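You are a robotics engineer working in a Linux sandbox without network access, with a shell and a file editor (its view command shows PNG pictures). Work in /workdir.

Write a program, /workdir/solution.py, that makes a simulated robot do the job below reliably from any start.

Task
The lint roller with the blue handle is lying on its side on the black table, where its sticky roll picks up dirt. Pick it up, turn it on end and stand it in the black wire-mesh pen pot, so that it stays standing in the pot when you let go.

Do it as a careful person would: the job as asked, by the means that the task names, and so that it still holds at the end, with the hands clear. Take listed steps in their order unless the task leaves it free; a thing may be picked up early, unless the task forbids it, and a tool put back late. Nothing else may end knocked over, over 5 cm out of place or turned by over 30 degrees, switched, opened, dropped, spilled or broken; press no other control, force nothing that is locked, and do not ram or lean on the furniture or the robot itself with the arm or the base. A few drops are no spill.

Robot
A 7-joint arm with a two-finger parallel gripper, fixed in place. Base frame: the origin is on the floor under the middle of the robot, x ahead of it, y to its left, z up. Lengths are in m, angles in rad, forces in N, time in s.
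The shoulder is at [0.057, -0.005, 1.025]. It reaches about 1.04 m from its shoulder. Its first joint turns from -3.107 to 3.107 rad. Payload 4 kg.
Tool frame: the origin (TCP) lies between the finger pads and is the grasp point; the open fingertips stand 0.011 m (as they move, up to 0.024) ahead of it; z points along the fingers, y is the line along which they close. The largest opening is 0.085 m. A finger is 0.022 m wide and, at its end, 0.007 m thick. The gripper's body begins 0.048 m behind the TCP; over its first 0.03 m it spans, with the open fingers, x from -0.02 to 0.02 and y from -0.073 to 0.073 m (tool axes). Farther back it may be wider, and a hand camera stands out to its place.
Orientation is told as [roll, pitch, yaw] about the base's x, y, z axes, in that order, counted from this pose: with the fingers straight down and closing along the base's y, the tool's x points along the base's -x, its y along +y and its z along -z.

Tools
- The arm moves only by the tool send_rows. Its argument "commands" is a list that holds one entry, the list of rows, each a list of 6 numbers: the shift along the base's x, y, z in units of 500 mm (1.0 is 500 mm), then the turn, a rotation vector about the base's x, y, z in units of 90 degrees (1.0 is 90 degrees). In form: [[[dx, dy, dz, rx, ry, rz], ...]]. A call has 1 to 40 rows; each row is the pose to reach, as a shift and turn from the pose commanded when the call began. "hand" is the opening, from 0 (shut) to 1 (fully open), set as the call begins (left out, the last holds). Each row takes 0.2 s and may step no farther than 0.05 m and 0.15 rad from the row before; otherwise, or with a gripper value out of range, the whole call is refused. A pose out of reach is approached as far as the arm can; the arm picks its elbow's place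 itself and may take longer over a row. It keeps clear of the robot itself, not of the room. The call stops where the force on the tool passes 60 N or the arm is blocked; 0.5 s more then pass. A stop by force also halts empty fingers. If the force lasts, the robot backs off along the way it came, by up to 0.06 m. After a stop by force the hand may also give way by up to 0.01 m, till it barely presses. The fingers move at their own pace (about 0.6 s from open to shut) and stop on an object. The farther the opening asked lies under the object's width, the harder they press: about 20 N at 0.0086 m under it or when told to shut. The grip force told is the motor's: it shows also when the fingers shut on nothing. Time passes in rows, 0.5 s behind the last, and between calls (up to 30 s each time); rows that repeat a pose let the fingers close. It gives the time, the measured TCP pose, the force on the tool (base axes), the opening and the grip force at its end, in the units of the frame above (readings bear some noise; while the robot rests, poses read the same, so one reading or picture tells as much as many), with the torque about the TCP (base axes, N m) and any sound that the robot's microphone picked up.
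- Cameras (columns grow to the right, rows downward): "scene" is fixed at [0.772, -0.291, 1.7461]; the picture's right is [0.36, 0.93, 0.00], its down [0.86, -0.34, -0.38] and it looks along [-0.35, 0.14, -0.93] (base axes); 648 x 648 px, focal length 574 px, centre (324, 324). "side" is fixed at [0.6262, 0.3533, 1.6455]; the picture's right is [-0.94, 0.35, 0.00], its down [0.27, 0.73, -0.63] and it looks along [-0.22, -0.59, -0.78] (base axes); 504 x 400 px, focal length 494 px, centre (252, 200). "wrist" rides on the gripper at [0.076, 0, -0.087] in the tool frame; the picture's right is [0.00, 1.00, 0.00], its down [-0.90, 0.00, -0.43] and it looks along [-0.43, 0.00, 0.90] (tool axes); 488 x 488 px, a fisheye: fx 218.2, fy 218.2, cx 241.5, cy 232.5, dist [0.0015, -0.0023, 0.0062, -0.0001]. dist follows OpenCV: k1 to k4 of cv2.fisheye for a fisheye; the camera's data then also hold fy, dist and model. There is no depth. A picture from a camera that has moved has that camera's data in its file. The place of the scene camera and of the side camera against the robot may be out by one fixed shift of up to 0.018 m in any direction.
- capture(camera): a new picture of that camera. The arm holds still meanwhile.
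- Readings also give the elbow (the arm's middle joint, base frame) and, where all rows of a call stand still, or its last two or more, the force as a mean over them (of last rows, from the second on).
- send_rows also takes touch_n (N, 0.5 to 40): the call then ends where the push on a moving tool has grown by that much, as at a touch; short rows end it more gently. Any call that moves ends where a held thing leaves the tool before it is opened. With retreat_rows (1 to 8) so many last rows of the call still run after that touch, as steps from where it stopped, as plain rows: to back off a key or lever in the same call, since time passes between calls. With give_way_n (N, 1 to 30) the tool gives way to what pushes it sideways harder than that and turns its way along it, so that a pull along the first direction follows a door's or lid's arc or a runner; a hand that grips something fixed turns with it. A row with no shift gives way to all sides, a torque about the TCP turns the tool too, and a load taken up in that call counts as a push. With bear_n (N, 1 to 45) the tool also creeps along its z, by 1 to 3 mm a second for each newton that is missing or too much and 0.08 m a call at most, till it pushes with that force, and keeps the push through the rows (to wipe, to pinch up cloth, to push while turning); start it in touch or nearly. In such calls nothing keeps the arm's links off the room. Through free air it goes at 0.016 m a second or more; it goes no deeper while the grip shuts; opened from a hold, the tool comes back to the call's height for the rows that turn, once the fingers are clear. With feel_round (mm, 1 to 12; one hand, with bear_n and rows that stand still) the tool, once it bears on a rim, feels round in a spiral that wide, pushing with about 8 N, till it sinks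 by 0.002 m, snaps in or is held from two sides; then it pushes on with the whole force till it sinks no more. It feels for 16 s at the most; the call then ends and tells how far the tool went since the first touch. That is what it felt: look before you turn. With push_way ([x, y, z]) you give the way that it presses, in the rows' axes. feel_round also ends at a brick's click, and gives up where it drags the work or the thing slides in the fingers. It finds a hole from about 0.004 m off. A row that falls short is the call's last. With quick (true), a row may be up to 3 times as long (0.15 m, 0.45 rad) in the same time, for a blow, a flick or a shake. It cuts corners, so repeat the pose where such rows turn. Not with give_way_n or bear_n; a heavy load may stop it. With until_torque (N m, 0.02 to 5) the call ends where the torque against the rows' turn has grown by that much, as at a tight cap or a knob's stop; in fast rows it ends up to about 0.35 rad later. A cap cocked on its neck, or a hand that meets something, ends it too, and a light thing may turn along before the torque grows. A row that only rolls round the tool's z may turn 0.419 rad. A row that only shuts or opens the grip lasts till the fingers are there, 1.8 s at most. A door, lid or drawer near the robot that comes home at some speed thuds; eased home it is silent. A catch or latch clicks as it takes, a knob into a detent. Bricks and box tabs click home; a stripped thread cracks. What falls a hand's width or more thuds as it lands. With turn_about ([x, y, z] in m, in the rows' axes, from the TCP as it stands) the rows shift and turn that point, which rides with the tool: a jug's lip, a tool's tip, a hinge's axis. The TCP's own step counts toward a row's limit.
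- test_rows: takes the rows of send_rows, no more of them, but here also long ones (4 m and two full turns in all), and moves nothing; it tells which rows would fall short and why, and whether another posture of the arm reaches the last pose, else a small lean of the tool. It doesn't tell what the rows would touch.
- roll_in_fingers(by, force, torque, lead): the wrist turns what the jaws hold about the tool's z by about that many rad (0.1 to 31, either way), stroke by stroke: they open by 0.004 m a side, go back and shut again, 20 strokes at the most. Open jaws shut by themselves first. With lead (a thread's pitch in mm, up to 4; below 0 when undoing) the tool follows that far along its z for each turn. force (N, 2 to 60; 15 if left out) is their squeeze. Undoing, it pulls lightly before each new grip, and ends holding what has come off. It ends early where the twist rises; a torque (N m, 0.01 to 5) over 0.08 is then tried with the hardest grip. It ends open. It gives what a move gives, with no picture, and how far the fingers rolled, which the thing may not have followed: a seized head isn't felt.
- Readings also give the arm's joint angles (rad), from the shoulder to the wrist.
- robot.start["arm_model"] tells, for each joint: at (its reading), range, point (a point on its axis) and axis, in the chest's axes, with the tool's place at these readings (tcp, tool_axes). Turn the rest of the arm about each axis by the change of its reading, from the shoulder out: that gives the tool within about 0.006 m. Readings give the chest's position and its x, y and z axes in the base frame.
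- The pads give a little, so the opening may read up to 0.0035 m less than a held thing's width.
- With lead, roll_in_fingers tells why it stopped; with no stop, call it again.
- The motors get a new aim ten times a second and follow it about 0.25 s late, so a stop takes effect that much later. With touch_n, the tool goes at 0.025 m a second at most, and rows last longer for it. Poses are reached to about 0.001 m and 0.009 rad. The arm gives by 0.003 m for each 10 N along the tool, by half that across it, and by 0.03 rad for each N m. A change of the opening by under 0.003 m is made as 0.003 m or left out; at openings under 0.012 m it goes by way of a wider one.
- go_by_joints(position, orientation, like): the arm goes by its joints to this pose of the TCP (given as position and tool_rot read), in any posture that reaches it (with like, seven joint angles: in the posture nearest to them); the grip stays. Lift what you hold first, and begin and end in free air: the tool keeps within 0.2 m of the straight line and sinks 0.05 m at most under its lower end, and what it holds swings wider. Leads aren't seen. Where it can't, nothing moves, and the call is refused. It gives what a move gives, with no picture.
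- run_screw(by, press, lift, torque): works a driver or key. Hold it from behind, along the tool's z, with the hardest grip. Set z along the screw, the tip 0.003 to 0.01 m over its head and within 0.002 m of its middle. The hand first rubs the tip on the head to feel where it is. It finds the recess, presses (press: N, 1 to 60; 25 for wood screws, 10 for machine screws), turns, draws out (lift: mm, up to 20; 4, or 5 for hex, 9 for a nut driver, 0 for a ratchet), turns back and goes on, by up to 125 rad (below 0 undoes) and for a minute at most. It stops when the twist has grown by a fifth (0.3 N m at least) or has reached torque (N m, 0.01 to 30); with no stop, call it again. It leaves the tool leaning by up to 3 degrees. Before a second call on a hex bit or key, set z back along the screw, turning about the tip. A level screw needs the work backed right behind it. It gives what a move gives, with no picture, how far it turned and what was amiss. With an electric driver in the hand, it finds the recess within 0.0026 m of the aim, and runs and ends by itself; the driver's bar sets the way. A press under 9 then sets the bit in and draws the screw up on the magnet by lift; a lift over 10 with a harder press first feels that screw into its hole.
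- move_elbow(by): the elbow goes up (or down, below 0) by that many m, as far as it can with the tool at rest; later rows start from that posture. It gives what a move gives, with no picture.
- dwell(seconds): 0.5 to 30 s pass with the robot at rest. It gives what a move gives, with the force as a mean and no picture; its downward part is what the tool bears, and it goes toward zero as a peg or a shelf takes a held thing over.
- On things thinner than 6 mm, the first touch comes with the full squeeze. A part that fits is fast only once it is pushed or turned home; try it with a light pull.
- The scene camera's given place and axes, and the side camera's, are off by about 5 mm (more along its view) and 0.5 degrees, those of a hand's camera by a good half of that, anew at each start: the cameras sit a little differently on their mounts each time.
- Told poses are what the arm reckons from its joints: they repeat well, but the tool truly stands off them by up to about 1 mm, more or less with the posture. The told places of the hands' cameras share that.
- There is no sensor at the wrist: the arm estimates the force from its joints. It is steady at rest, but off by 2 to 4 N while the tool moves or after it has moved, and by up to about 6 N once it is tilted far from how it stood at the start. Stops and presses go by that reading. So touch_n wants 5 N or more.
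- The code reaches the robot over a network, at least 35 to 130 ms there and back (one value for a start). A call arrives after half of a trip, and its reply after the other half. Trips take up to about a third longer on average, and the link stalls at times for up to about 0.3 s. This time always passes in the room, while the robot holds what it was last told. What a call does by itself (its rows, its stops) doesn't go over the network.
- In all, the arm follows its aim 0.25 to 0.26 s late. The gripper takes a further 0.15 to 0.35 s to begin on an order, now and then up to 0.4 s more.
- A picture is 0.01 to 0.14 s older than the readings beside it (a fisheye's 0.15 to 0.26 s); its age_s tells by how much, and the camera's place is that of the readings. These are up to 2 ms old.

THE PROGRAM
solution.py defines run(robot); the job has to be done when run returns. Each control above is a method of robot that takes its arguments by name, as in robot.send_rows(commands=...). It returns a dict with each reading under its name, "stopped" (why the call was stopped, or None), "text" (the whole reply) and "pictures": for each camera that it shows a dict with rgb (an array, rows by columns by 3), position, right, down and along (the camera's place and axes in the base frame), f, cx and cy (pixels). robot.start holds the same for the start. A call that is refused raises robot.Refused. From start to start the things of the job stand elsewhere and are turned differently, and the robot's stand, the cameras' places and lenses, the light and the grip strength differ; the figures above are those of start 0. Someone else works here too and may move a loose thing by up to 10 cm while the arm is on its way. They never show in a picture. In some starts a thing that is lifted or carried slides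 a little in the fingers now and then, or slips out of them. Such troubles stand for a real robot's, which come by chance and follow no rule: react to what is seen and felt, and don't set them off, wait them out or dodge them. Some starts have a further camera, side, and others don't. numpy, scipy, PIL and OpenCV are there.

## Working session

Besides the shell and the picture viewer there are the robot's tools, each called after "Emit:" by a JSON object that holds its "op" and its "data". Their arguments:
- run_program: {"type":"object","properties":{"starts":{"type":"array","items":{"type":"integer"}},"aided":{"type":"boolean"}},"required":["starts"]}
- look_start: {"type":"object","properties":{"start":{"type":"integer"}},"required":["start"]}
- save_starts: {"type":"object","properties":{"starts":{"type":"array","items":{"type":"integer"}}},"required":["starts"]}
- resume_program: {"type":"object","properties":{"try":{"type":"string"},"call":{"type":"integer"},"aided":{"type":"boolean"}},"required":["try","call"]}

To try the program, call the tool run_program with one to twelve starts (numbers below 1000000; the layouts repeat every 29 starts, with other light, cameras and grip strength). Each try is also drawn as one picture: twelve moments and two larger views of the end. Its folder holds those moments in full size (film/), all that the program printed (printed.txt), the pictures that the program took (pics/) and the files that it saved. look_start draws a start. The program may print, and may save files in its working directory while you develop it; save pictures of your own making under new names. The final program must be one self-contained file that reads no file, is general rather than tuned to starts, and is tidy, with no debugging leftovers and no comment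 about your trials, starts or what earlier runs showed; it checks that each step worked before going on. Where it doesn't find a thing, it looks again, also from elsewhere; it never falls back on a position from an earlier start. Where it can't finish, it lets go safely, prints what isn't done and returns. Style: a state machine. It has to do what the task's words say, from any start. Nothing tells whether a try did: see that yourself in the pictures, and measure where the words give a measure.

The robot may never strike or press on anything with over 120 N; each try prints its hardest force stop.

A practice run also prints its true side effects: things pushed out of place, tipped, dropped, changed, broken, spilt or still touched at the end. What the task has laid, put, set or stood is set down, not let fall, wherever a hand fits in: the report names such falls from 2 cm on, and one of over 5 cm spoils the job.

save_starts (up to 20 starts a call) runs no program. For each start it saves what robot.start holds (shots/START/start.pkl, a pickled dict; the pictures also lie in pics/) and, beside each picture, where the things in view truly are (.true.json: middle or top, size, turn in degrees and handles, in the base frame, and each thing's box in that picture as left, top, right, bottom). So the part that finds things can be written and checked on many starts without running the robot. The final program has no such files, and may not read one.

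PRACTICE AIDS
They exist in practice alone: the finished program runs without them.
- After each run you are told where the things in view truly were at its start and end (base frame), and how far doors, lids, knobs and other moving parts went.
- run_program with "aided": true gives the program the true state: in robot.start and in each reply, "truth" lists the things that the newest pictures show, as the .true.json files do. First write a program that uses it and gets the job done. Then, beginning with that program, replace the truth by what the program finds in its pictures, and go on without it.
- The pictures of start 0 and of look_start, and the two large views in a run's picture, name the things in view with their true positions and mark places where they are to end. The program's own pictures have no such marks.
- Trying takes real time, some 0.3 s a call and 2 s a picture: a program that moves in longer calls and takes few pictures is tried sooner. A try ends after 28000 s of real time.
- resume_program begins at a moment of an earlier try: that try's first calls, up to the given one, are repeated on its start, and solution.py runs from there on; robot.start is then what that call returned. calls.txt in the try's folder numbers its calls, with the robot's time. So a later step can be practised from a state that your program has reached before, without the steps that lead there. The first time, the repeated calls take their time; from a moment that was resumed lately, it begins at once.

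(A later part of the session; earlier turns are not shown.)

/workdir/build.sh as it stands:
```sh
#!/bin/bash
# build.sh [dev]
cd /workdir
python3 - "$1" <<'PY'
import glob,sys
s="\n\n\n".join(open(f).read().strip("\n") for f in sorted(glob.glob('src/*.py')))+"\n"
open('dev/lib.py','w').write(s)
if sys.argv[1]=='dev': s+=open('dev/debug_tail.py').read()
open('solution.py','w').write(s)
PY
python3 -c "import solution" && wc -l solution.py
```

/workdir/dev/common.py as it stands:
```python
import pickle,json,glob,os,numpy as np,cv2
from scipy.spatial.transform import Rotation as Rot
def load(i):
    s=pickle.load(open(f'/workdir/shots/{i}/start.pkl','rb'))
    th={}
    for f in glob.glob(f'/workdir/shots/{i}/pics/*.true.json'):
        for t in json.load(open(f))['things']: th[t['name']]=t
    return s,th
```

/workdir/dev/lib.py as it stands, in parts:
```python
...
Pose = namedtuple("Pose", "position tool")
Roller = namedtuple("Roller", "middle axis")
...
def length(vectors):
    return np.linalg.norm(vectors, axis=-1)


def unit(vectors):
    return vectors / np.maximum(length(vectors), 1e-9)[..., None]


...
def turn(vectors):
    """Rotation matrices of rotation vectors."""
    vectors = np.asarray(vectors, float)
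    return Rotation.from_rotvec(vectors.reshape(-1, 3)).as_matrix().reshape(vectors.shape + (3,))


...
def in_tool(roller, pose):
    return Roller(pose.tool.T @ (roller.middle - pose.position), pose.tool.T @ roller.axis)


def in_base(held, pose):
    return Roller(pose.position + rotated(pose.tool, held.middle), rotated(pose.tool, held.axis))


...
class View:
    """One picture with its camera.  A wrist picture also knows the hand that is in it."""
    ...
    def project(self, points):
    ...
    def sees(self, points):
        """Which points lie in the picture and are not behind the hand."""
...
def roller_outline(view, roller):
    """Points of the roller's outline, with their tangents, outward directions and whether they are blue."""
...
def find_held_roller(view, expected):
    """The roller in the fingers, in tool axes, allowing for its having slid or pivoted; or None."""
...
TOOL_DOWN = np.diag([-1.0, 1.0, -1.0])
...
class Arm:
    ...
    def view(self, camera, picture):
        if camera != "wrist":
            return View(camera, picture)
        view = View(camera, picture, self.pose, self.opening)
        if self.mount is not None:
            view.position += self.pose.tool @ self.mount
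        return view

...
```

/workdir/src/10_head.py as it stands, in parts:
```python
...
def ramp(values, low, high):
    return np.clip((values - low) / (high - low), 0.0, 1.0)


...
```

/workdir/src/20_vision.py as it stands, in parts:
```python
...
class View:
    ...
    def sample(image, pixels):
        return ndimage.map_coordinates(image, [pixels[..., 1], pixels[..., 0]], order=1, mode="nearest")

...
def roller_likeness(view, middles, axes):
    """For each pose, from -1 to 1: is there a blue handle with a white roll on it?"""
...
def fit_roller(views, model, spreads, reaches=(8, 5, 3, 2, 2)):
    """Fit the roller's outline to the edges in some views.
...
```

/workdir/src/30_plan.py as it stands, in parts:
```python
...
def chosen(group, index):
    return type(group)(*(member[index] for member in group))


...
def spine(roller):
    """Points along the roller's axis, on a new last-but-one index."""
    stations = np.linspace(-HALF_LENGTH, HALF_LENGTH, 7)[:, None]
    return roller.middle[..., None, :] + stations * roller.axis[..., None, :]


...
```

View /workdir/v/c.png

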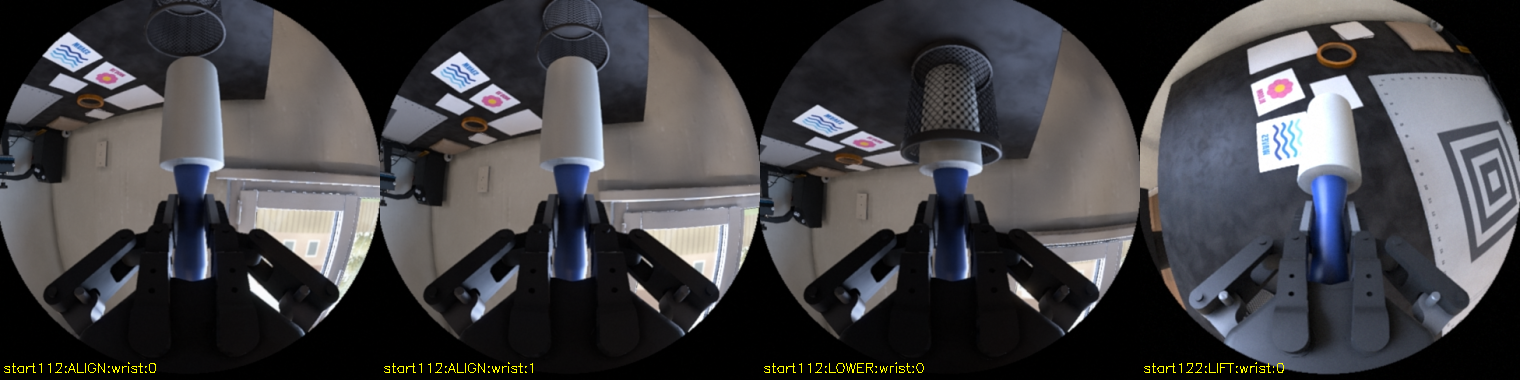

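```bash
cd /workdir/dev && cat > events.py <<'EOF'
from common import *
import sys
exec(open('lib.py').read())
np.set_printoptions(precision=3,suppress=True,linewidth=200)
for run in sorted(sum([glob.glob('../runs/'+a) for a in sys.argv[1:]],[])):
    log=pickle.load(open(f'{run}/log.pkl','rb'));last={};out=[];ph=None
    try:
        _,th0=load(int(run.split('start')[1])%29);last={k:(np.array(v['centre']),'start') for k,v in th0.items() if 'centre' in v}
    except Exception as e: pass
    for tag,cam,p,rd,truth,x in log:
        th={t['name']:t for t in truth or []}
        hand=Pose(np.array(rd['position']),Rot.from_euler('xyz',rd['tool_rot']).as_matrix()@TOOL_DOWN)
        holding=0.013<rd['grip_width']<0.035
        for k,v in th.items():
            if k=='sticky roll' or 'centre' not in v: continue
            c=np.array(v['centre'])
            if k=='lint roller' and holding:
                last.pop(k,None)
                if 'sticky roll' in th:
                    h=in_tool(Roller(c,unit(np.array(th['sticky roll']['axis']))),hand);cur=np.array([-1000*h.middle@h.axis,np.degrees(np.arctan2(h.axis[2],h.axis[0])),1000*np.cross(h.axis,h.middle)[1]])
                    if ph is not None and np.abs((cur-ph+180)%360-180).max()>2: out.append(f'slide@{tag} t{rd["time_s"]:.0f} {np.round(ph)}->{np.round(cur)} F{rd["gripper_force"]:.0f}')
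                    ph=cur
                continue
            if k in last and length(c-last[k][0])>0.004: out.append(f'{k} moved {np.round(1000*(c-last[k][0]))} {last[k][1]}->{tag} t{rd["time_s"]:.0f}')
            last[k]=(c,tag)
        if not holding: ph=None
    if 'left the tool' in open(run+'/trace.txt').read(): out.append('DROP')
    if out: print(run[8:],*out,sep='\n    ')
EOF
python3 events.py '006*' '007*' '008*'
```

```text
007_start100
    slide@ALIGN t83 [-39.  34. -15.]->[-39.  37. -14.] F28
    slide@ALIGN t94 [-40.  37. -13.]->[-40.  39. -14.] F28
    DROP
007_start109
    slide@ALIGN t38 [-36.  25. -13.]->[-38.  31. -11.] F22
008_start112
    slide@ALIGN t42 [-40.  35. -15.]->[-38.  35. -17.] F43
    slide@LOWER t55 [-38.  35. -17.]->[-36.  38. -18.] F42
008_start122
    slide@LIFT t39 [-31.  35.  -5.]->[-33.  57.   1.] F34
```

```bash
cd /workdir/dev && cat > t_held2.py <<'EOF'
from common import *
import sys,time
from multiprocessing import Pool
exec(open('lib.py').read())
if os.path.exists('try.py'): exec(open('try.py').read())
np.set_printoptions(precision=1,suppress=True,linewidth=200)
def work(run):
    out=[];cnt=Counter();rng=np.random.default_rng(1)
    for tag,cam,p,rd,truth,x in pickle.load(open(f'{run}/log.pkl','rb')):
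        th={t['name']:t for t in truth or []}
        if cam!='wrist' or not 0.013<rd['grip_width']<0.035 or 'sticky roll' not in th or 'lint roller' not in th or x['held'] is None: continue
        cnt[tag]+=1
        if cnt[tag]>3: continue
        hand=Pose(np.array(rd['position']),Rot.from_euler('xyz',rd['tool_rot']).as_matrix()@TOOL_DOWN)
        v=View(cam,p,hand,rd['grip_width'])
        if x['mount'] is not None: v.position+=hand.tool@x['mount']
        h=in_tool(Roller(np.array(th['lint roller']['centre']),unit(np.array(th['sticky roll']['axis']))),hand)
        res=[]
        for piv,sl in((0,0),(-rng.uniform(0.05,0.4),rng.uniform(-0.02,0.005))):
            g=h.middle-(h.middle@h.axis)*h.axis;a=turn([0,-piv*np.sign(h.axis[0]),0])@h.axis
            e=Roller(g+(h.middle@h.axis+sl)*a+rng.normal(0,0.0015,3),a)
            f=find_held_roller(v,e)
            res.append((np.nan,np.nan) if f is None else (1000*length(f.middle+.108*f.axis-h.middle-.108*h.axis),np.degrees(length(f.axis-h.axis))))
        out.append((run[8:],tag,cnt[tag]-1,np.array(res).ravel()))
    return out
runs=sorted(sum([glob.glob('../runs/'+a) for a in sys.argv[1:]],[]))
with Pool(os.cpu_count()) as P: R=sum(P.map(work,runs),[])
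E=np.array([r[3] for r in R]);print(len(E),'none',np.isnan(E).sum(0),'median',np.nanmedian(E,0),'p90',np.nanpercentile(E,90,axis=0),'>7mm',(E[:,::2]>7).sum(0))
for r in R:
    if not (r[3][::2]<7).all(): print(*r)
EOF
nproc; cd .. && ./build.sh dev && cd dev && OMP_NUM_THREADS=1 python3 t_held2.py '006*' '007*' '008*'
```

```text
2
1277 solution.py
151 none [1 1 9 9] median [3.7 0.5 3.8 0.5] p90 [5.1 1.4 5.5 1.6] >7mm [ 5 10]
006_start2 TAKE 0 [14.6  3.6  8.6  1.6]
006_start4 LIFT 0 [ 5.2  0.7 16.6  6.7]
007_start100 TAKE 0 [ 3.5  0.5 24.  13.1]
007_start101 LOWER 0 [3.7 0.3 nan nan]
007_start104 LOWER 0 [4.3 0.1 nan nan]
007_start108 TAKE 0 [9.6 2.  8.9 1.7]
007_start109 LOWER 0 [ 5.1  0.4 22.8  8.5]
008_start102 LOWER 0 [2.7 1.8 nan nan]
008_start111 LOWER 0 [2.  0.3 nan nan]
008_start112 TAKE 0 [13.7  7.2 13.6  7.2]
008_start112 LIFT 0 [3.5 0.5 8.1 4.1]
008_start112 LOWER 0 [ 4.  1. nan nan]
008_start117 LOWER 0 [2.  0.6 nan nan]
008_start119 LOWER 0 [nan nan nan nan]
008_start121 TAKE 0 [ 1.5  0.5 15.9  0.1]
008_start121 LOWER 0 [ 3.3  0.3 16.8 10.3]
008_start122 TAKE 0 [1.  0.8 nan nan]
008_start122 LIFT 0 [20.1  8.6  nan  nan]
008_start122 LIFT 1 [22.2 14.2 22.2 14.1]
```

```bash
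cd /workdir/dev && cat > show_held.py <<'EOF'
from common import *
import sys
exec(open('lib.py').read())
if os.path.exists('try.py'): exec(open('try.py').read())
ims=[]
for spec in sys.argv[1:]:
    run,st,k=spec.split(':')
    tag,cam,p,rd,truth,x=[l for l in pickle.load(open(f'../runs/{run}/log.pkl','rb')) if l[0]==st and l[1]=='wrist' and 0.013<l[3]['grip_width']<0.035][int(k)]
    th={t['name']:t for t in truth}
    hand=Pose(np.array(rd['position']),Rot.from_euler('xyz',rd['tool_rot']).as_matrix()@TOOL_DOWN)
    v=View(cam,p,hand,rd['grip_width']);v.position+=hand.tool@x['mount']
    r=Roller(np.array(th['lint roller']['centre']),unit(np.array(th['sticky roll']['axis'])));f=find_held_roller(v,in_tool(r,hand))
    k=1.4;im=cv2.resize(p['rgb'][:,:,::-1],None,fx=k,fy=k,interpolation=cv2.INTER_CUBIC)
    for ro,c in((r,(0,200,0)),(f and in_base(f,hand),(0,0,255))):
        if ro is None: continue
        pts=roller_outline(v,ro)[0]
        for u,s in zip(v.project(pts),v.sees(pts)):
            if s: cv2.circle(im,tuple(np.round((u+.5)*k-.5).astype(int)),1,c,-1)
    ims.append(im[:520,220:-220])
cv2.imwrite('../v/c.png',np.hstack(ims))
EOF
python3 show_held.py 008_start122:LIFT:0 008_start122:LIFT:1 008_start112:TAKE:0 008_start119:LOWER:0 006_start2:TAKE:0 007_start108:TAKE:0
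```

```text
(no output)
```

View /workdir/v/c.png

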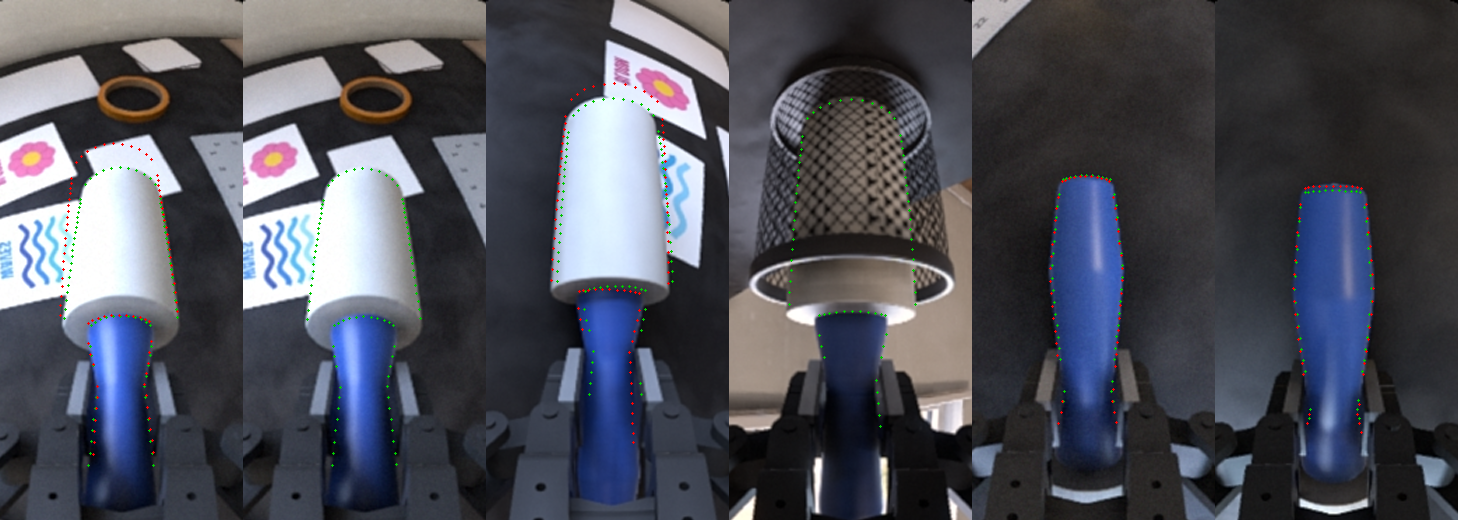

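```bash
cd /workdir/dev && cat > try.py <<'EOF'
import os
SAT=float(os.environ.get('SAT',12));RISE=float(os.environ.get('RISE',0.6));PEN=float(os.environ.get('PEN',0.06))
def outline_edges(view, roller, reach):
    points, tangents, outward, blue = roller_outline(view, roller)
    pixels = view.project(points)
    normals = unit(view.project(points + 1e-4 * tangents) - pixels)[:, ::-1] * (1, -1)
    normals *= np.sign((normals * (view.project(points + 1e-4 * outward) - pixels)).sum(1))[:, None]
    offsets = np.arange(-reach - 2, reach + 2.1, 0.25)
    lines = pixels[:, None] + offsets[:, None] * normals[:, None]
    profiles = np.where(blue[:, None], view.sample(view.blueness, lines), view.sample(view.light, lines))
    falls = -ndimage.gaussian_filter1d(profiles, 3.0, axis=1, order=1, mode="nearest") * 4
    falls[blue] *= view.sample(view.blue, lines[blue] - 2 * normals[blue, None])
    falls[~blue] = np.maximum(falls[~blue], -RISE * falls[~blue])
    peaks = falls == ndimage.maximum_filter1d(falls, 9, axis=1)
    best = (peaks * np.tanh(falls / SAT) * np.exp(-0.5 * (offsets / reach) ** 2)).argmax(1)
    near = np.abs(offsets - offsets[best, None]) < 1.6
    weights = np.maximum(falls, 0) ** 2 * near + 1e-9
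    shifts = (weights * offsets).sum(1) / weights.sum(1)
    clear = ramp(falls[np.arange(len(best)), best], 1.5, 6.0) * view.sees(points)
    return points, pixels + shifts[:, None] * normals, normals, clear

def shifted_in_grip(held, slide, pivot, sink=0.0, aside=0.0, skew=0.0):
    slide, pivot = np.asarray(slide)[..., None], np.asarray(pivot)[..., None]
    across = np.array([0.0, 1.0, 0.0]); normal = np.cross(held.axis, across)
    axis = unit(np.cos(pivot) * held.axis + np.sin(pivot) * normal + skew * across)
    station = -held.middle @ held.axis
    grip = held.middle + station * held.axis + sink * normal + aside * across
    return Roller(grip + (slide - station) * axis, axis)

def find_held_roller(view, expected):
    starts = [expected]
    slides = np.arange(-0.02, 0.05, 0.002)
    for pivot in np.radians(np.arange(-24, 40, 4)) * np.sign(expected.axis[0]):
        options = shifted_in_grip(expected, slides, np.full_like(slides, pivot))
        scores = roller_likeness(view, *in_base(options, view.hand))
        if scores.max() > 0.0:
            starts.append(chosen(options, scores.argmax()))
    found, best = None, 0.4
    for rough in starts:
        values, support = fit_roller([view], lambda values, _: in_base(shifted_in_grip(rough, *values), view.hand),
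                                     (0.005, 0.05, 0.002, 0.001, 0.004), (12, 8, 5, 3, 2))
        held = shifted_in_grip(rough, *values)
        score = support - PEN * ramp(length(spine(held) - spine(expected)).max(), 0.004, 0.012)
        if score > best:
            found, best = held, score
    return found
EOF
time OMP_NUM_THREADS=1 python3 t_held2.py '006*' '007*' '008*'
```

```text
151 none [0 0 0 0] median [3.5 0.5 3.6 0.5] p90 [4.8 1.  5.1 1.3] >7mm [0 4]
006_start2 TAKE 0 [1.3 0.7 8.8 2.3]
007_start107 LOWER 0 [ 4.2  1.2 16.3  7.5]
007_start108 TAKE 0 [ 1.5  0.9 12.4  3.5]
008_start121 TAKE 0 [ 1.4  0.4 15.9  0.2]
real	1m17.359s
user	2m18.436s
sys	0m0.497s
```

```bash
cd /workdir && ls -la . src dev && cat build.sh && wc -l src/* && cat src/10_head.py src/20_vision.py
```

```text
.:
total 116
drwxr-xr-x  9 agent agent  4096 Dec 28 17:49 .
drwxr-xr-x 22 root  root   4096 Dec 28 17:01 ..
-rwxr-xr-x  1 agent agent   344 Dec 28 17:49 build.sh
-rw-r--r--  1 agent agent   621 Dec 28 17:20 crops.py
drwxr-xr-x  2 agent agent  4096 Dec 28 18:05 dev
-rw-r--r--  1 agent agent   539 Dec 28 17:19 mont.py
drwxr-xr-x  2 agent agent  4096 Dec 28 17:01 pics
drwxr-xr-x 34 agent agent  4096 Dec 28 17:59 runs
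drwxr-xr-x 42 agent agent  4096 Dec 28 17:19 shots
-rw-r--r--  1 agent agent 63143 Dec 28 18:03 solution.py
drwxr-xr-x  2 agent agent  4096 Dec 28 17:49 src
drwxr-xr-x  3 agent agent  4096 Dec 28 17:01 start0
-rw-r--r--  1 agent agent   585 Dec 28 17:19 summ.py
drwxr-xr-x  2 agent agent  4096 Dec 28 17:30 v

dev:
total 176
drwxr-xr-x 2 agent agent  4096 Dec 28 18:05 .
drwxr-xr-x 9 agent agent  4096 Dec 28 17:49 ..
-rw-r--r-- 1 agent agent  2181 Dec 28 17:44 calib.py
-rw-r--r-- 1 agent agent  2881 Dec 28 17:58 calib2.py
-rw-r--r-- 1 agent agent   323 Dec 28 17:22 common.py
-rw-r--r-- 1 agent agent  4327 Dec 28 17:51 debug_tail.py
-rw-r--r-- 1 agent agent  1697 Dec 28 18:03 events.py
-rw-r--r-- 1 agent agent   974 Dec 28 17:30 handview.py
-rw-r--r-- 1 agent agent   716 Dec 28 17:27 inhand.py
-rw-r--r-- 1 agent agent  2830 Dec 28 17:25 kin.py
-rw-r--r-- 1 agent agent 58816 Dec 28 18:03 lib.py
-rw-r--r-- 1 agent agent  1512 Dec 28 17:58 mounts.pkl
-rw-r--r-- 1 agent agent  1441 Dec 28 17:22 ortho.py
-rw-r--r-- 1 agent agent   671 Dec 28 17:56 pick.py
-rw-r--r-- 1 agent agent  1084 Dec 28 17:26 prof.py
-rw-r--r-- 1 agent agent   961 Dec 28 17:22 reach.py
-rw-r--r-- 1 agent agent  1110 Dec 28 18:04 show_held.py
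-rw-r--r-- 1 agent agent  1039 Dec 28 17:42 t_chroma.py
-rw-r--r-- 1 agent agent  1399 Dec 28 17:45 t_held.py
-rw-r--r-- 1 agent agent  1798 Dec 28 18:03 t_held2.py
-rw-r--r-- 1 agent agent  1735 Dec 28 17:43 t_log.py
-rw-r--r-- 1 agent agent  1003 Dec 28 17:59 t_mount.py
-rw-r--r-- 1 agent agent  1348 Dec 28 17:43 t_over.py
-rw-r--r-- 1 agent agent  3027 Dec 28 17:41 t_plan.py
-rw-r--r-- 1 agent agent  1204 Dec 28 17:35 t_pot.py
-rw-r--r-- 1 agent agent   606 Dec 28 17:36 t_ring.py
-rw-r--r-- 1 agent agent   958 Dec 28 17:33 t_start.py
-rw-r--r-- 1 agent agent   586 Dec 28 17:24 tile.py
-rw-r--r-- 1 agent agent  2787 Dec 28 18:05 try.py

src:
total 80
drwxr-xr-x 2 agent agent  4096 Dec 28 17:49 .
drwxr-xr-x 9 agent agent  4096 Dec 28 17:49 ..
-rw-r--r-- 1 agent agent  4277 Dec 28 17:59 10_head.py
-rw-r--r-- 1 agent agent 18451 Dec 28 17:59 20_vision.py
-rw-r--r-- 1 agent agent 17426 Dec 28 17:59 30_plan.py
-rw-r--r-- 1 agent agent  4866 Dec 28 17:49 40_arm.py
-rw-r--r-- 1 agent agent 13798 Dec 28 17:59 50_job.py
#!/bin/bash
# build.sh [dev]
cd /workdir
python3 - "$1" <<'PY'
import glob,sys
s="\n\n\n".join(open(f).read().strip("\n") for f in sorted(glob.glob('src/*.py')))+"\n"
open('dev/lib.py','w').write(s)
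if sys.argv[1]=='dev': s+=open('dev/debug_tail.py').read()
open('solution.py','w').write(s)
PY
python3 -c "import solution" && wc -l solution.py
  126 src/10_head.py
  350 src/20_vision.py
  311 src/30_plan.py
  115 src/40_arm.py
  308 src/50_job.py
 1210 total
"""Stand the lint roller in the wire-mesh pen pot.

The roller is taken by the neck of its handle, turned on end and set down on the
end cap of its roll.  Where it lies so that the arm cannot take it that way, it
is first laid down again nearer and better turned.  The fixed cameras give rough
places; all that needs care is measured with the wrist camera.

Lengths are in m and angles in rad.  A tool frame is a 3 x 3 matrix whose columns
are the tool's axes.  A roller's axis points from the handle to the roll, and a
station is a distance along that axis from the roller's middle.
"""
import itertools
from collections import Counter, namedtuple
from enum import Enum

import cv2
import numpy as np
from scipy import ndimage
from scipy.signal import fftconvolve
from scipy.spatial.transform import Rotation, Slerp

UP = np.array([0.0, 0.0, 1.0])
TABLE_Z = 0.76

HANDLE_STATIONS = (-0.1068, -0.072, -0.022, 0.0027)
HANDLE_RADII = (0.0103, 0.0137, 0.0097, 0.0152)
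ROLL_START, ROLL_END, ROLL_RADIUS = 0.003, 0.1045, 0.0263
HALF_LENGTH = 0.108
LYING_Z = TABLE_Z + ROLL_RADIUS

POT_RADIUS = 0.040
POT_RIM_Z = TABLE_Z + 0.098
POT_FLOOR_Z = TABLE_Z + 0.004
POT_WIRE = 0.002

Pose = namedtuple("Pose", "position tool")
Roller = namedtuple("Roller", "middle axis")


# ---------------------------------------------------------------- geometry

def length(vectors):
    return np.linalg.norm(vectors, axis=-1)


def unit(vectors):
    return vectors / np.maximum(length(vectors), 1e-9)[..., None]


def level(angles):
    """Horizontal unit vectors with these headings."""
    return np.stack([np.cos(angles), np.sin(angles), np.zeros_like(angles)], -1)


def heading(vectors):
    return np.arctan2(vectors[..., 1], vectors[..., 0])


def turn(vectors):
    """Rotation matrices of rotation vectors."""
    vectors = np.asarray(vectors, float)
    return Rotation.from_rotvec(vectors.reshape(-1, 3)).as_matrix().reshape(vectors.shape + (3,))


def inverted(frames):
    return np.swapaxes(frames, -1, -2)


def turn_between(first, second):
    """Rotation vectors that take the first frames to the second."""
    relative = second @ inverted(first)
    return Rotation.from_matrix(relative.reshape(-1, 3, 3)).as_rotvec().reshape(relative.shape[:-1])


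def rotated(frames, vectors):
    return (frames @ np.asarray(vectors, float)[..., None])[..., 0]


def combinations(*ranges):
    """One array for each range; together they run through all combinations."""
    return np.array(list(itertools.product(*ranges)), float).T


def plane_grid(centre, reach, step, height):
    """A square of points on a level plane; the first index runs along x."""
    offsets = np.arange(-round(reach / step), round(reach / step) + 1) * step
    x, y = np.meshgrid(centre[0] + offsets, centre[1] + offsets, indexing="ij")
    return np.stack([x, y, np.full_like(x, height)], -1)


def ramp(values, low, high):
    return np.clip((values - low) / (high - low), 0.0, 1.0)


def roller_radius(stations):
    return np.where(stations < ROLL_START, np.interp(stations, HANDLE_STATIONS, HANDLE_RADII), ROLL_RADIUS)


def gap_to_roller(points, roller):
    """Distance of points from the roller's surface, negative inside."""
    offsets = points - roller.middle
    along = (offsets * roller.axis).sum(-1)
    across = length(offsets - along[..., None] * roller.axis)
    gaps = []
    for start, end, radius in ((-HALF_LENGTH, ROLL_START, np.interp(along, HANDLE_STATIONS, HANDLE_RADII)),
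                               (ROLL_START, HALF_LENGTH, ROLL_RADIUS)):
        past, beside = np.maximum(start - along, along - end), across - radius
        gaps.append(np.hypot(np.maximum(past, 0), np.maximum(beside, 0)) + np.minimum(np.maximum(past, beside), 0))
    return np.minimum(*gaps)


def gap_to_pot(points, pot):
    """Distance of points from the cylinder that holds the pot."""
    beside = length(points[..., :2] - pot[:2]) - POT_RADIUS - POT_WIRE
    above = points[..., 2] - POT_RIM_Z
    return np.hypot(np.maximum(beside, 0), np.maximum(above, 0))


def in_tool(roller, pose):
    return Roller(pose.tool.T @ (roller.middle - pose.position), pose.tool.T @ roller.axis)


def in_base(held, pose):
    return Roller(pose.position + rotated(pose.tool, held.middle), rotated(pose.tool, held.axis))


# ---------------------------------------------------------------- pictures

class View:
    """One picture with its camera.  A wrist picture also knows the hand that is in it."""

    def __init__(self, camera, picture, hand=None, opening=0.0):
        self.camera, self.picture = camera, picture
        self.hand, self.opening = hand, opening
        self.position = np.array(picture["position"], float)
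        self.axes = np.array([picture["right"], picture["down"], picture["along"]], float)
        self.fisheye = picture.get("model") == "fisheye"
        red, green, blue = np.moveaxis(np.asarray(picture["rgb"], np.float32), -1, 0)
        self.grey = (red + green + blue) / 3
        self.light = (red + green) / 2
        self.blueness = blue - self.light
        self.blue = ramp(self.blueness / (blue + 25), 0.20, 0.36)
        self.white = ramp(np.minimum(np.minimum(red, green), blue), 75, 125)
        self.warm = ramp((red - blue) / (red + 25), 0.14, 0.28)

    def project(self, points):
        x, y, z = np.moveaxis((points - self.position) @ self.axes.T, -1, 0)
        if self.fisheye:
            off_axis = np.hypot(x, y) + 1e-12
            angle = np.arctan2(off_axis, z)
            scale = angle * np.polyval([*self.picture["dist"][::-1], 1.0], angle ** 2) / off_axis
        else:
            scale = 1 / np.maximum(z, 1e-6)
        f = self.picture["f"]
        return np.stack([self.picture["cx"] - 0.5 + f * scale * x,
                         self.picture["cy"] - 0.5 + self.picture.get("fy", f) * scale * y], -1)

    @staticmethod
    def sample(image, pixels):
        return ndimage.map_coordinates(image, [pixels[..., 1], pixels[..., 0]], order=1, mode="nearest")

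    def sees(self, points):
        """Which points lie in the picture and are not behind the hand."""
        pixels = self.project(points)
        seen = ((pixels > 2) & (pixels < np.array(self.grey.shape[::-1]) - 3)).all(-1)
        seen &= unit(points - self.position) @ self.axes[2] > np.cos(1.08)
        if self.hand is not None:
            eye = (self.position - self.hand.position) @ self.hand.tool
            rays = (points - self.position) @ self.hand.tool
            for face, tip in ((0.02, -0.008), (0.011, 0.027), (-0.011, 0.027), (-0.02, -0.008)):
                share = (face - eye[0]) / np.minimum(rays[..., 0], -1e-9)
                side, ahead = np.abs(eye[1] + share * rays[..., 1]), eye[2] + share * rays[..., 2]
                finger = (side > self.opening / 2 - 0.002) & (side < self.opening / 2 + 0.018 - 0.7 * np.minimum(ahead, 0))
                seen &= ~((share < 1) & ((ahead < -0.045) | finger & (ahead < tip)))
        return seen

    def behind(self, points, roller):
        """Which points the roller hides."""
        rays = unit(points - self.position)
        hidden = np.zeros(points.shape[:-1], bool)
        for station in np.linspace(-HALF_LENGTH, HALF_LENGTH - 0.015, 18):
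            ball = roller.middle + station * roller.axis - self.position
            hidden |= ball @ ball - (rays @ ball) ** 2 < (roller_radius(station) + 0.005) ** 2
        return hidden


# ---------------------------------------------------------------- finding the roller


def roller_likeness(view, middles, axes):
    """For each pose, from -1 to 1: is there a blue handle with a white roll on it?"""
    sideways = unit(np.cross(axes, middles - view.position))

    def share(image, stations, spread, margin):
        station, side = combinations(stations, spread)
        offset = side * (roller_radius(station) + margin)
        points = middles[:, None] + station[:, None] * axes[:, None] + offset[:, None] * sideways[:, None]
        return ((2 * view.sample(image, view.project(points)) - 1) * view.sees(points)).mean(1)

    handle, roll = np.linspace(-0.1, -0.008, 9), np.linspace(0.022, 0.095, 5)
    return (0.30 * share(view.blue, handle, (-0.6, 0, 0.6), 0)
            - 0.15 * share(view.blue, handle, (-1, 1), 0.006)
            - 0.08 * share(view.blue, (-0.128, -0.121), (-0.5, 0.5), 0)
            + 0.30 * share(view.white, roll, (-0.75, 0, 0.75), 0)
            - 0.11 * share(view.white, roll, (-1, 1), 0.006)
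            - 0.06 * share(view.white, (0.135, 0.145), (-0.5, 0.5), 0))


def likeliest(view, middles, axes):
    scores = roller_likeness(view, middles, axes)
    best = scores.argmax()
    return Roller(middles[best], axes[best]), scores[best]


def roller_outline(view, roller):
    """Points of the roller's outline, with their tangents, outward directions and whether they are blue."""
    eye = view.position - roller.middle
    eye_station = eye @ roller.axis
    toward = eye - eye_station * roller.axis
    distance, toward = length(toward), unit(toward)
    sideways = np.cross(roller.axis, toward)
    parts = []

    def add(stations, radii, angles, tangent, outward, blue):
        radial = np.cos(angles)[:, None] * toward + np.sin(angles)[:, None] * sideways
        points = roller.middle + stations[:, None] * roller.axis + radii[:, None] * radial
        parts.append((points, tangent(radial), outward(radial), np.full(len(points), blue)))

    for blue, stations in ((True, np.linspace(-0.102, -0.004, 22)), (False, np.linspace(0.008, 0.1, 20))):
        radii = roller_radius(stations)
        for side in (-1, 1):
            add(stations, radii, side * np.arccos(np.minimum(radii / distance, 1)),
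                lambda radial: np.broadcast_to(roller.axis, radial.shape), lambda radial: radial, blue)

    def add_arc(station, radius, facing, near, blue):
        angles = np.linspace(-1.0, 1.0, 11) + (0 if near else np.pi)
        add(np.full(11, station), np.full(11, radius), angles,
            lambda radial: np.cross(roller.axis, radial),
            lambda radial: np.broadcast_to(facing * roller.axis, radial.shape), blue)

    add_arc(HANDLE_STATIONS[0], HANDLE_RADII[0], -1, eye_station > HANDLE_STATIONS[0], True)
    add_arc(ROLL_END, ROLL_RADIUS, 1, eye_station < ROLL_END, False)
    if eye_station < ROLL_START:
        add_arc(HANDLE_STATIONS[-1], HANDLE_RADII[-1], 1, True, True)
    else:
        add_arc(ROLL_START, ROLL_RADIUS, -1, True, False)
    return [np.concatenate(part) for part in zip(*parts)]


def outline_edges(view, roller, reach):
    """Match the outline to the picture's edges, up to `reach` pixels away.

    Gives the outline points, the edge pixels, the normals there and how clear each edge is (0 to 1).
    """
    points, tangents, outward, blue = roller_outline(view, roller)
    pixels = view.project(points)
    normals = unit(view.project(points + 1e-4 * tangents) - pixels)[:, ::-1] * (1, -1)
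    normals *= np.sign((normals * (view.project(points + 1e-4 * outward) - pixels)).sum(1))[:, None]
    offsets = np.arange(-reach - 2, reach + 2.1, 0.25)
    lines = pixels[:, None] + offsets[:, None] * normals[:, None]
    profiles = np.where(blue[:, None], view.sample(view.blueness, lines), view.sample(view.light, lines))
    falls = -ndimage.gaussian_filter1d(profiles, 3.0, axis=1, order=1, mode="nearest") * 4
    falls[blue] *= view.sample(view.blue, lines[blue] - 2 * normals[blue, None])
    best = (falls * np.exp(-0.5 * (offsets / reach) ** 2)).argmax(1)
    near = np.abs(offsets - offsets[best, None]) < 1.6
    weights = np.maximum(falls, 0) ** 2 * near + 1e-9
    shifts = (weights * offsets).sum(1) / weights.sum(1)
    clear = ramp(falls[np.arange(len(best)), best], 3.0, 9.0) * view.sees(points)
    return points, pixels + shifts[:, None] * normals, normals, clear


def fit_roller(views, model, spreads, reaches=(8, 5, 3, 2, 2)):
    """Fit the roller's outline to the edges in some views.

    `model(values, view)` gives the roller as that view has it; the values start at zero and are
    expected within `spreads`.  Gives the values and the share of the visible outline that fits.
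    """
    spreads = np.array(spreads, float)
    values, support = np.zeros(len(spreads)), 0.0
    for reach in reaches:
        matches = [outline_edges(view, model(values, view), reach) for view in views]
        clear = np.concatenate([match[3] for match in matches])
        anchors = [model(values, view) for view in views]

        def misses(trial):
            parts = []
            for view, anchor, (points, edges, normals, _) in zip(views, anchors, matches):
                roller = model(trial, view)
                moved = roller.middle + (points - anchor.middle) @ turn(np.cross(anchor.axis, roller.axis)).T
                parts.append(((view.project(moved) - edges) * normals).sum(1))
            return np.concatenate(parts)

        for _ in range(4):
            miss = misses(values)
            slopes = np.stack([(misses(values + step) - miss) / 1e-3 for step in 1e-3 * np.diag(spreads)], 1)
            weights = clear / (1 + (miss / (0.3 * reach)) ** 2)
            normal = slopes.T @ (weights[:, None] * slopes) + np.eye(len(spreads))
            values = values - spreads * np.linalg.solve(normal, slopes.T @ (weights * miss) + values / spreads)
        visible = sum(view.sees(match[0]).sum() for view, match in zip(views, matches))
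        support = (clear * (np.abs(misses(values)) < 1.3)).sum() / max(visible, 60)
    return values, support


def adjusted(roller, values):
    """The roller shifted by values[:3] and its axis bent by values[3:6]."""
    return Roller(roller.middle + values[:3], unit(roller.axis + values[3:6]))


def refit_lying_roller(view, rough):
    """The lying roller, measured exactly, if it is within a few pixels of `rough`; else None."""
    values, support = fit_roller([view], lambda values, _: adjusted(rough, values),
                                 (0.01, 0.01, 0.0003, 0.1, 0.1, 0.003))
    return adjusted(rough, values * (1, 1, 0, 1, 1, 0)) if support > 0.45 else None


def find_lying_roller(view, centre, reach):
    """The roller lying on the table within `reach` of `centre`, or None."""
    grid = plane_grid(centre, reach, 0.003, LYING_Z)
    blue = (view.sample(view.blue, view.project(grid)) > 0.5) & view.sees(grid)
    thick = ndimage.binary_erosion(ndimage.binary_closing(blue), iterations=2)
    spots = grid[::2, ::2][thick[::2, ::2]]
    if not len(spots):
        return None
    spots = spots[::len(spots) // 400 + 1]
    index, angle = combinations(range(len(spots)), np.radians(np.arange(0, 360, 6)))
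    rough, score = likeliest(view, spots[index.astype(int)] + 0.06 * level(angle), level(angle))
    return refit_lying_roller(view, rough) if score > 0.4 else None


def mount_error(views, roller):
    """How far the wrist camera sits off its told place (tool axes), from views of the lying roller."""
    def model(values, view):
        return Roller(roller.middle + (*values[3:5], 0) - view.hand.tool @ values[:3],
                      level(heading(roller.axis) + values[5]))

    values, support = fit_roller(views, model, (0.004, 0.004, 0.004, 0.01, 0.01, 0.05), (10, 8, 5, 3, 2, 2))
    return values[:3] if support > 0.55 and length(values[:3]) < 0.015 else None


def find_held_roller(view, expected):
    """The roller in the fingers, in tool axes, allowing for its having slid or pivoted; or None."""
    slide, sink, pivot = combinations(np.arange(-0.045, 0.031, 0.003), np.arange(-0.012, 0.013, 0.004),
                                      np.radians(np.arange(-30, 61, 2)))
    pitch = np.arctan2(expected.axis[2], expected.axis[0])
    axes = np.stack([np.cos(pitch + pivot), 0 * pivot, np.sin(pitch + pivot)], -1)
    station = -expected.middle @ expected.axis
    grip = (expected.middle + station * expected.axis) * (1, 0, 1)
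    middles = grip + sink[:, None] * np.cross(axes, (0, 1, 0)) + (slide - station)[:, None] * axes
    scores = roller_likeness(view, *in_base(Roller(middles, axes), view.hand))
    likely = [Roller(middles[i], axes[i]) for i in np.argsort(-scores)[:40:8] if scores[i] > 0.25]
    found, best = None, 0.45
    for rough in [expected] + likely:
        values, support = fit_roller([view], lambda values, _: in_base(adjusted(rough, values), view.hand),
                                     (0.01, 0.002, 0.01, 0.15, 0.03, 0.15), (18, 12, 8, 5, 3, 2))
        if support > best:
            found, best = adjusted(rough, values), support
    return found


def find_standing_roller(view, pot):
    """The roller standing in the pot, upright or leaning on its wall; or None."""
    x, y, lean_x, lean_y = combinations(*[(-0.01, 0, 0.01)] * 2, *[np.arange(-0.24, 0.25, 0.04)] * 2)
    axes = unit(np.stack([lean_x, lean_y, -np.ones_like(x)], -1))
    feet = np.stack([pot[0] + x, pot[1] + y, np.full_like(x, POT_FLOOR_Z)], -1)
    rough, score = likeliest(view, feet - HALF_LENGTH * axes, axes)
    if score < 0.2:
        return None
    values, support = fit_roller([view], lambda values, _: adjusted(rough, values),
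                                 (0.005, 0.005, 0.005, 0.05, 0.05, 0.001), (5, 3, 2, 2))
    return adjusted(rough, values) if support > 0.35 else None


# ---------------------------------------------------------------- finding the pot

def ring_evidence(view, centre, reach, step, height, roller):
    """For each place of a square grid: how plainly a wire ring of the pot's size lies round it at this height.

    Gives the summed evidence and the share of the ring that could be seen.
    """
    half = int(np.ceil(POT_RADIUS / step)) + 2
    grid = plane_grid(centre, (round(reach / step) + half) * step, step, height)
    pixels = view.project(grid)
    pixel_size = length(np.append(centre[:2], height) - view.position) / view.picture["f"]
    blur = max(0.0014, 0.8 * pixel_size) / step
    flat = blur ** 2 * ndimage.gaussian_filter(np.log(view.sample(view.grey, pixels) + 10), blur)
    xx, yy = (ndimage.correlate1d(flat, (1, -2, 1), axis) for axis in (0, 1))
    xy = np.gradient(np.gradient(flat, axis=0), axis=1)
    seen = view.sees(grid)
    if roller is not None:
        seen &= ~view.behind(grid, roller)
    weight = seen / (np.sqrt(xx ** 2 + 2 * xy ** 2 + yy ** 2) + 0.015)
    dark = 1 - np.maximum(ramp(view.sample(view.grey, pixels), 140, 190), view.sample(view.warm, pixels))
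    x, y = np.mgrid[-half:half + 1, -half:half + 1]
    distance = np.maximum(np.hypot(x, y), 1e-9)
    ring = np.maximum(1 - np.abs(distance - POT_RADIUS / step), 0)
    ring /= ring.sum()
    evidence = sum(fftconvolve(-part * weight * dark, ring * factor / distance ** 2, "valid")
                   for part, factor in ((xx, x * x), (xy, 2 * x * y), (yy, y * y)))
    return evidence, fftconvolve(seen.astype(float), ring, "valid")


def pot_match(view, centre, reach, step, roller):
    """The likeliest place of the pot within `reach` of `centre`, and its score."""
    rim, rim_seen = ring_evidence(view, centre, reach, step, POT_RIM_Z - POT_WIRE, roller)
    foot, foot_seen = ring_evidence(view, centre, reach, step, TABLE_Z + POT_WIRE, roller)
    scores = (rim + 0.6 * foot) / np.maximum(rim_seen + 0.6 * foot_seen, 1.0)
    best = np.unravel_index(scores.argmax(), scores.shape)
    return plane_grid(centre, reach, step, TABLE_Z)[best], scores[best]


def find_pot(view, centre, reach, roller=None):
    """The middle of the pot's foot within `reach` of `centre`, or None.

    The roller may hide part of it.  A fainter match will do if it lies right at `centre`.
    """
    place, _ = pot_match(view, centre, reach, 0.0015, roller)
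    place, score = pot_match(view, place, 0.004, 0.0005, roller)
    return place if score > (0.27 if length((place - centre)[:2]) < 0.025 else 0.4) else None


# ---------------------------------------------------------------- the table

class TableMap:
    """Where the table is, where it is bare, and where the arm is known to have room."""

    REACH, STEP = 1.3, 0.01

    def __init__(self, views, roller, pot, hand):
        grid = plane_grid((0, 0), self.REACH, self.STEP, TABLE_Z)
        around = gap_to_roller(grid, roller)
        top, other = around < 0.04, np.zeros(around.shape, bool)
        for view in sorted(views, key=lambda view: view.hand is not None):
            pixels = view.project(grid)
            seen = view.sees(grid) & ~self.behind_robot(view, grid, pixels, hand)
            if not (seen & (around < 0.3)).any():
                continue
            grey = view.sample(ndimage.gaussian_filter(view.grey, 1.0), pixels)
            usual = np.percentile(grey[seen & (around < 0.3)], 40)
            dark = seen & (grey < 2 * usual) & (view.sample(view.warm, pixels) < 0.6)
            even = ndimage.morphological_gradient(np.log(grey + 10), 3) < 0.3
            seeds = (around < 0.04) | ndimage.binary_erosion(top, iterations=8)
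            patches, _ = ndimage.label(ndimage.binary_opening(dark & even, iterations=2) | seeds)
            top |= ndimage.binary_dilation(np.isin(patches, patches[seeds]), iterations=2, mask=dark)
            other |= seen & ~(dark & (grey > 0.45 * usual)) & ~view.behind(grid, roller)
        top = ndimage.binary_fill_holes(top | (length(grid - pot) < POT_RADIUS))
        self.bare = self.depth_inside(top & ~other)
        self.top = self.depth_inside(self.hull(top))
        self.room = self.depth_inside(self.hull(top | (length(grid[..., :2]) < 0.4)))

    @staticmethod
    def behind_robot(view, grid, pixels, hand):
        """Where the robot's dark parts, the stand and the hand, could pass for the table."""
        rays = unit(grid - view.position)
        hidden = np.zeros(grid.shape[:-1], bool)
        balls = [(height * UP, 0.25) for height in np.linspace(0, 0.85, 6)]
        if view.hand is None:
            balls.append((hand.position - 0.06 * hand.tool[:, 2], 0.13))
        else:
            hidden |= pixels[..., 1] > view.picture["cy"] + 15
        for centre, radius in balls:
            ball = centre - view.position
            hidden |= ball @ ball - np.maximum(rays @ ball, 0) ** 2 < radius ** 2
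        return hidden

    @staticmethod
    def hull(mask):
        corners = cv2.convexHull(np.argwhere(mask)[:, ::-1].astype(np.int32))
        return cv2.fillConvexPoly(np.zeros(mask.shape, np.uint8), corners, 1) > 0

    def depth_inside(self, mask):
        """A function that tells how far points lie inside the mask (negative outside)."""
        depths = self.STEP * (ndimage.distance_transform_edt(mask) - ndimage.distance_transform_edt(~mask))
        return lambda points: ndimage.map_coordinates(
            depths, np.moveaxis(points[..., :2] + self.REACH, -1, 0) / self.STEP, order=1, mode="nearest")
```

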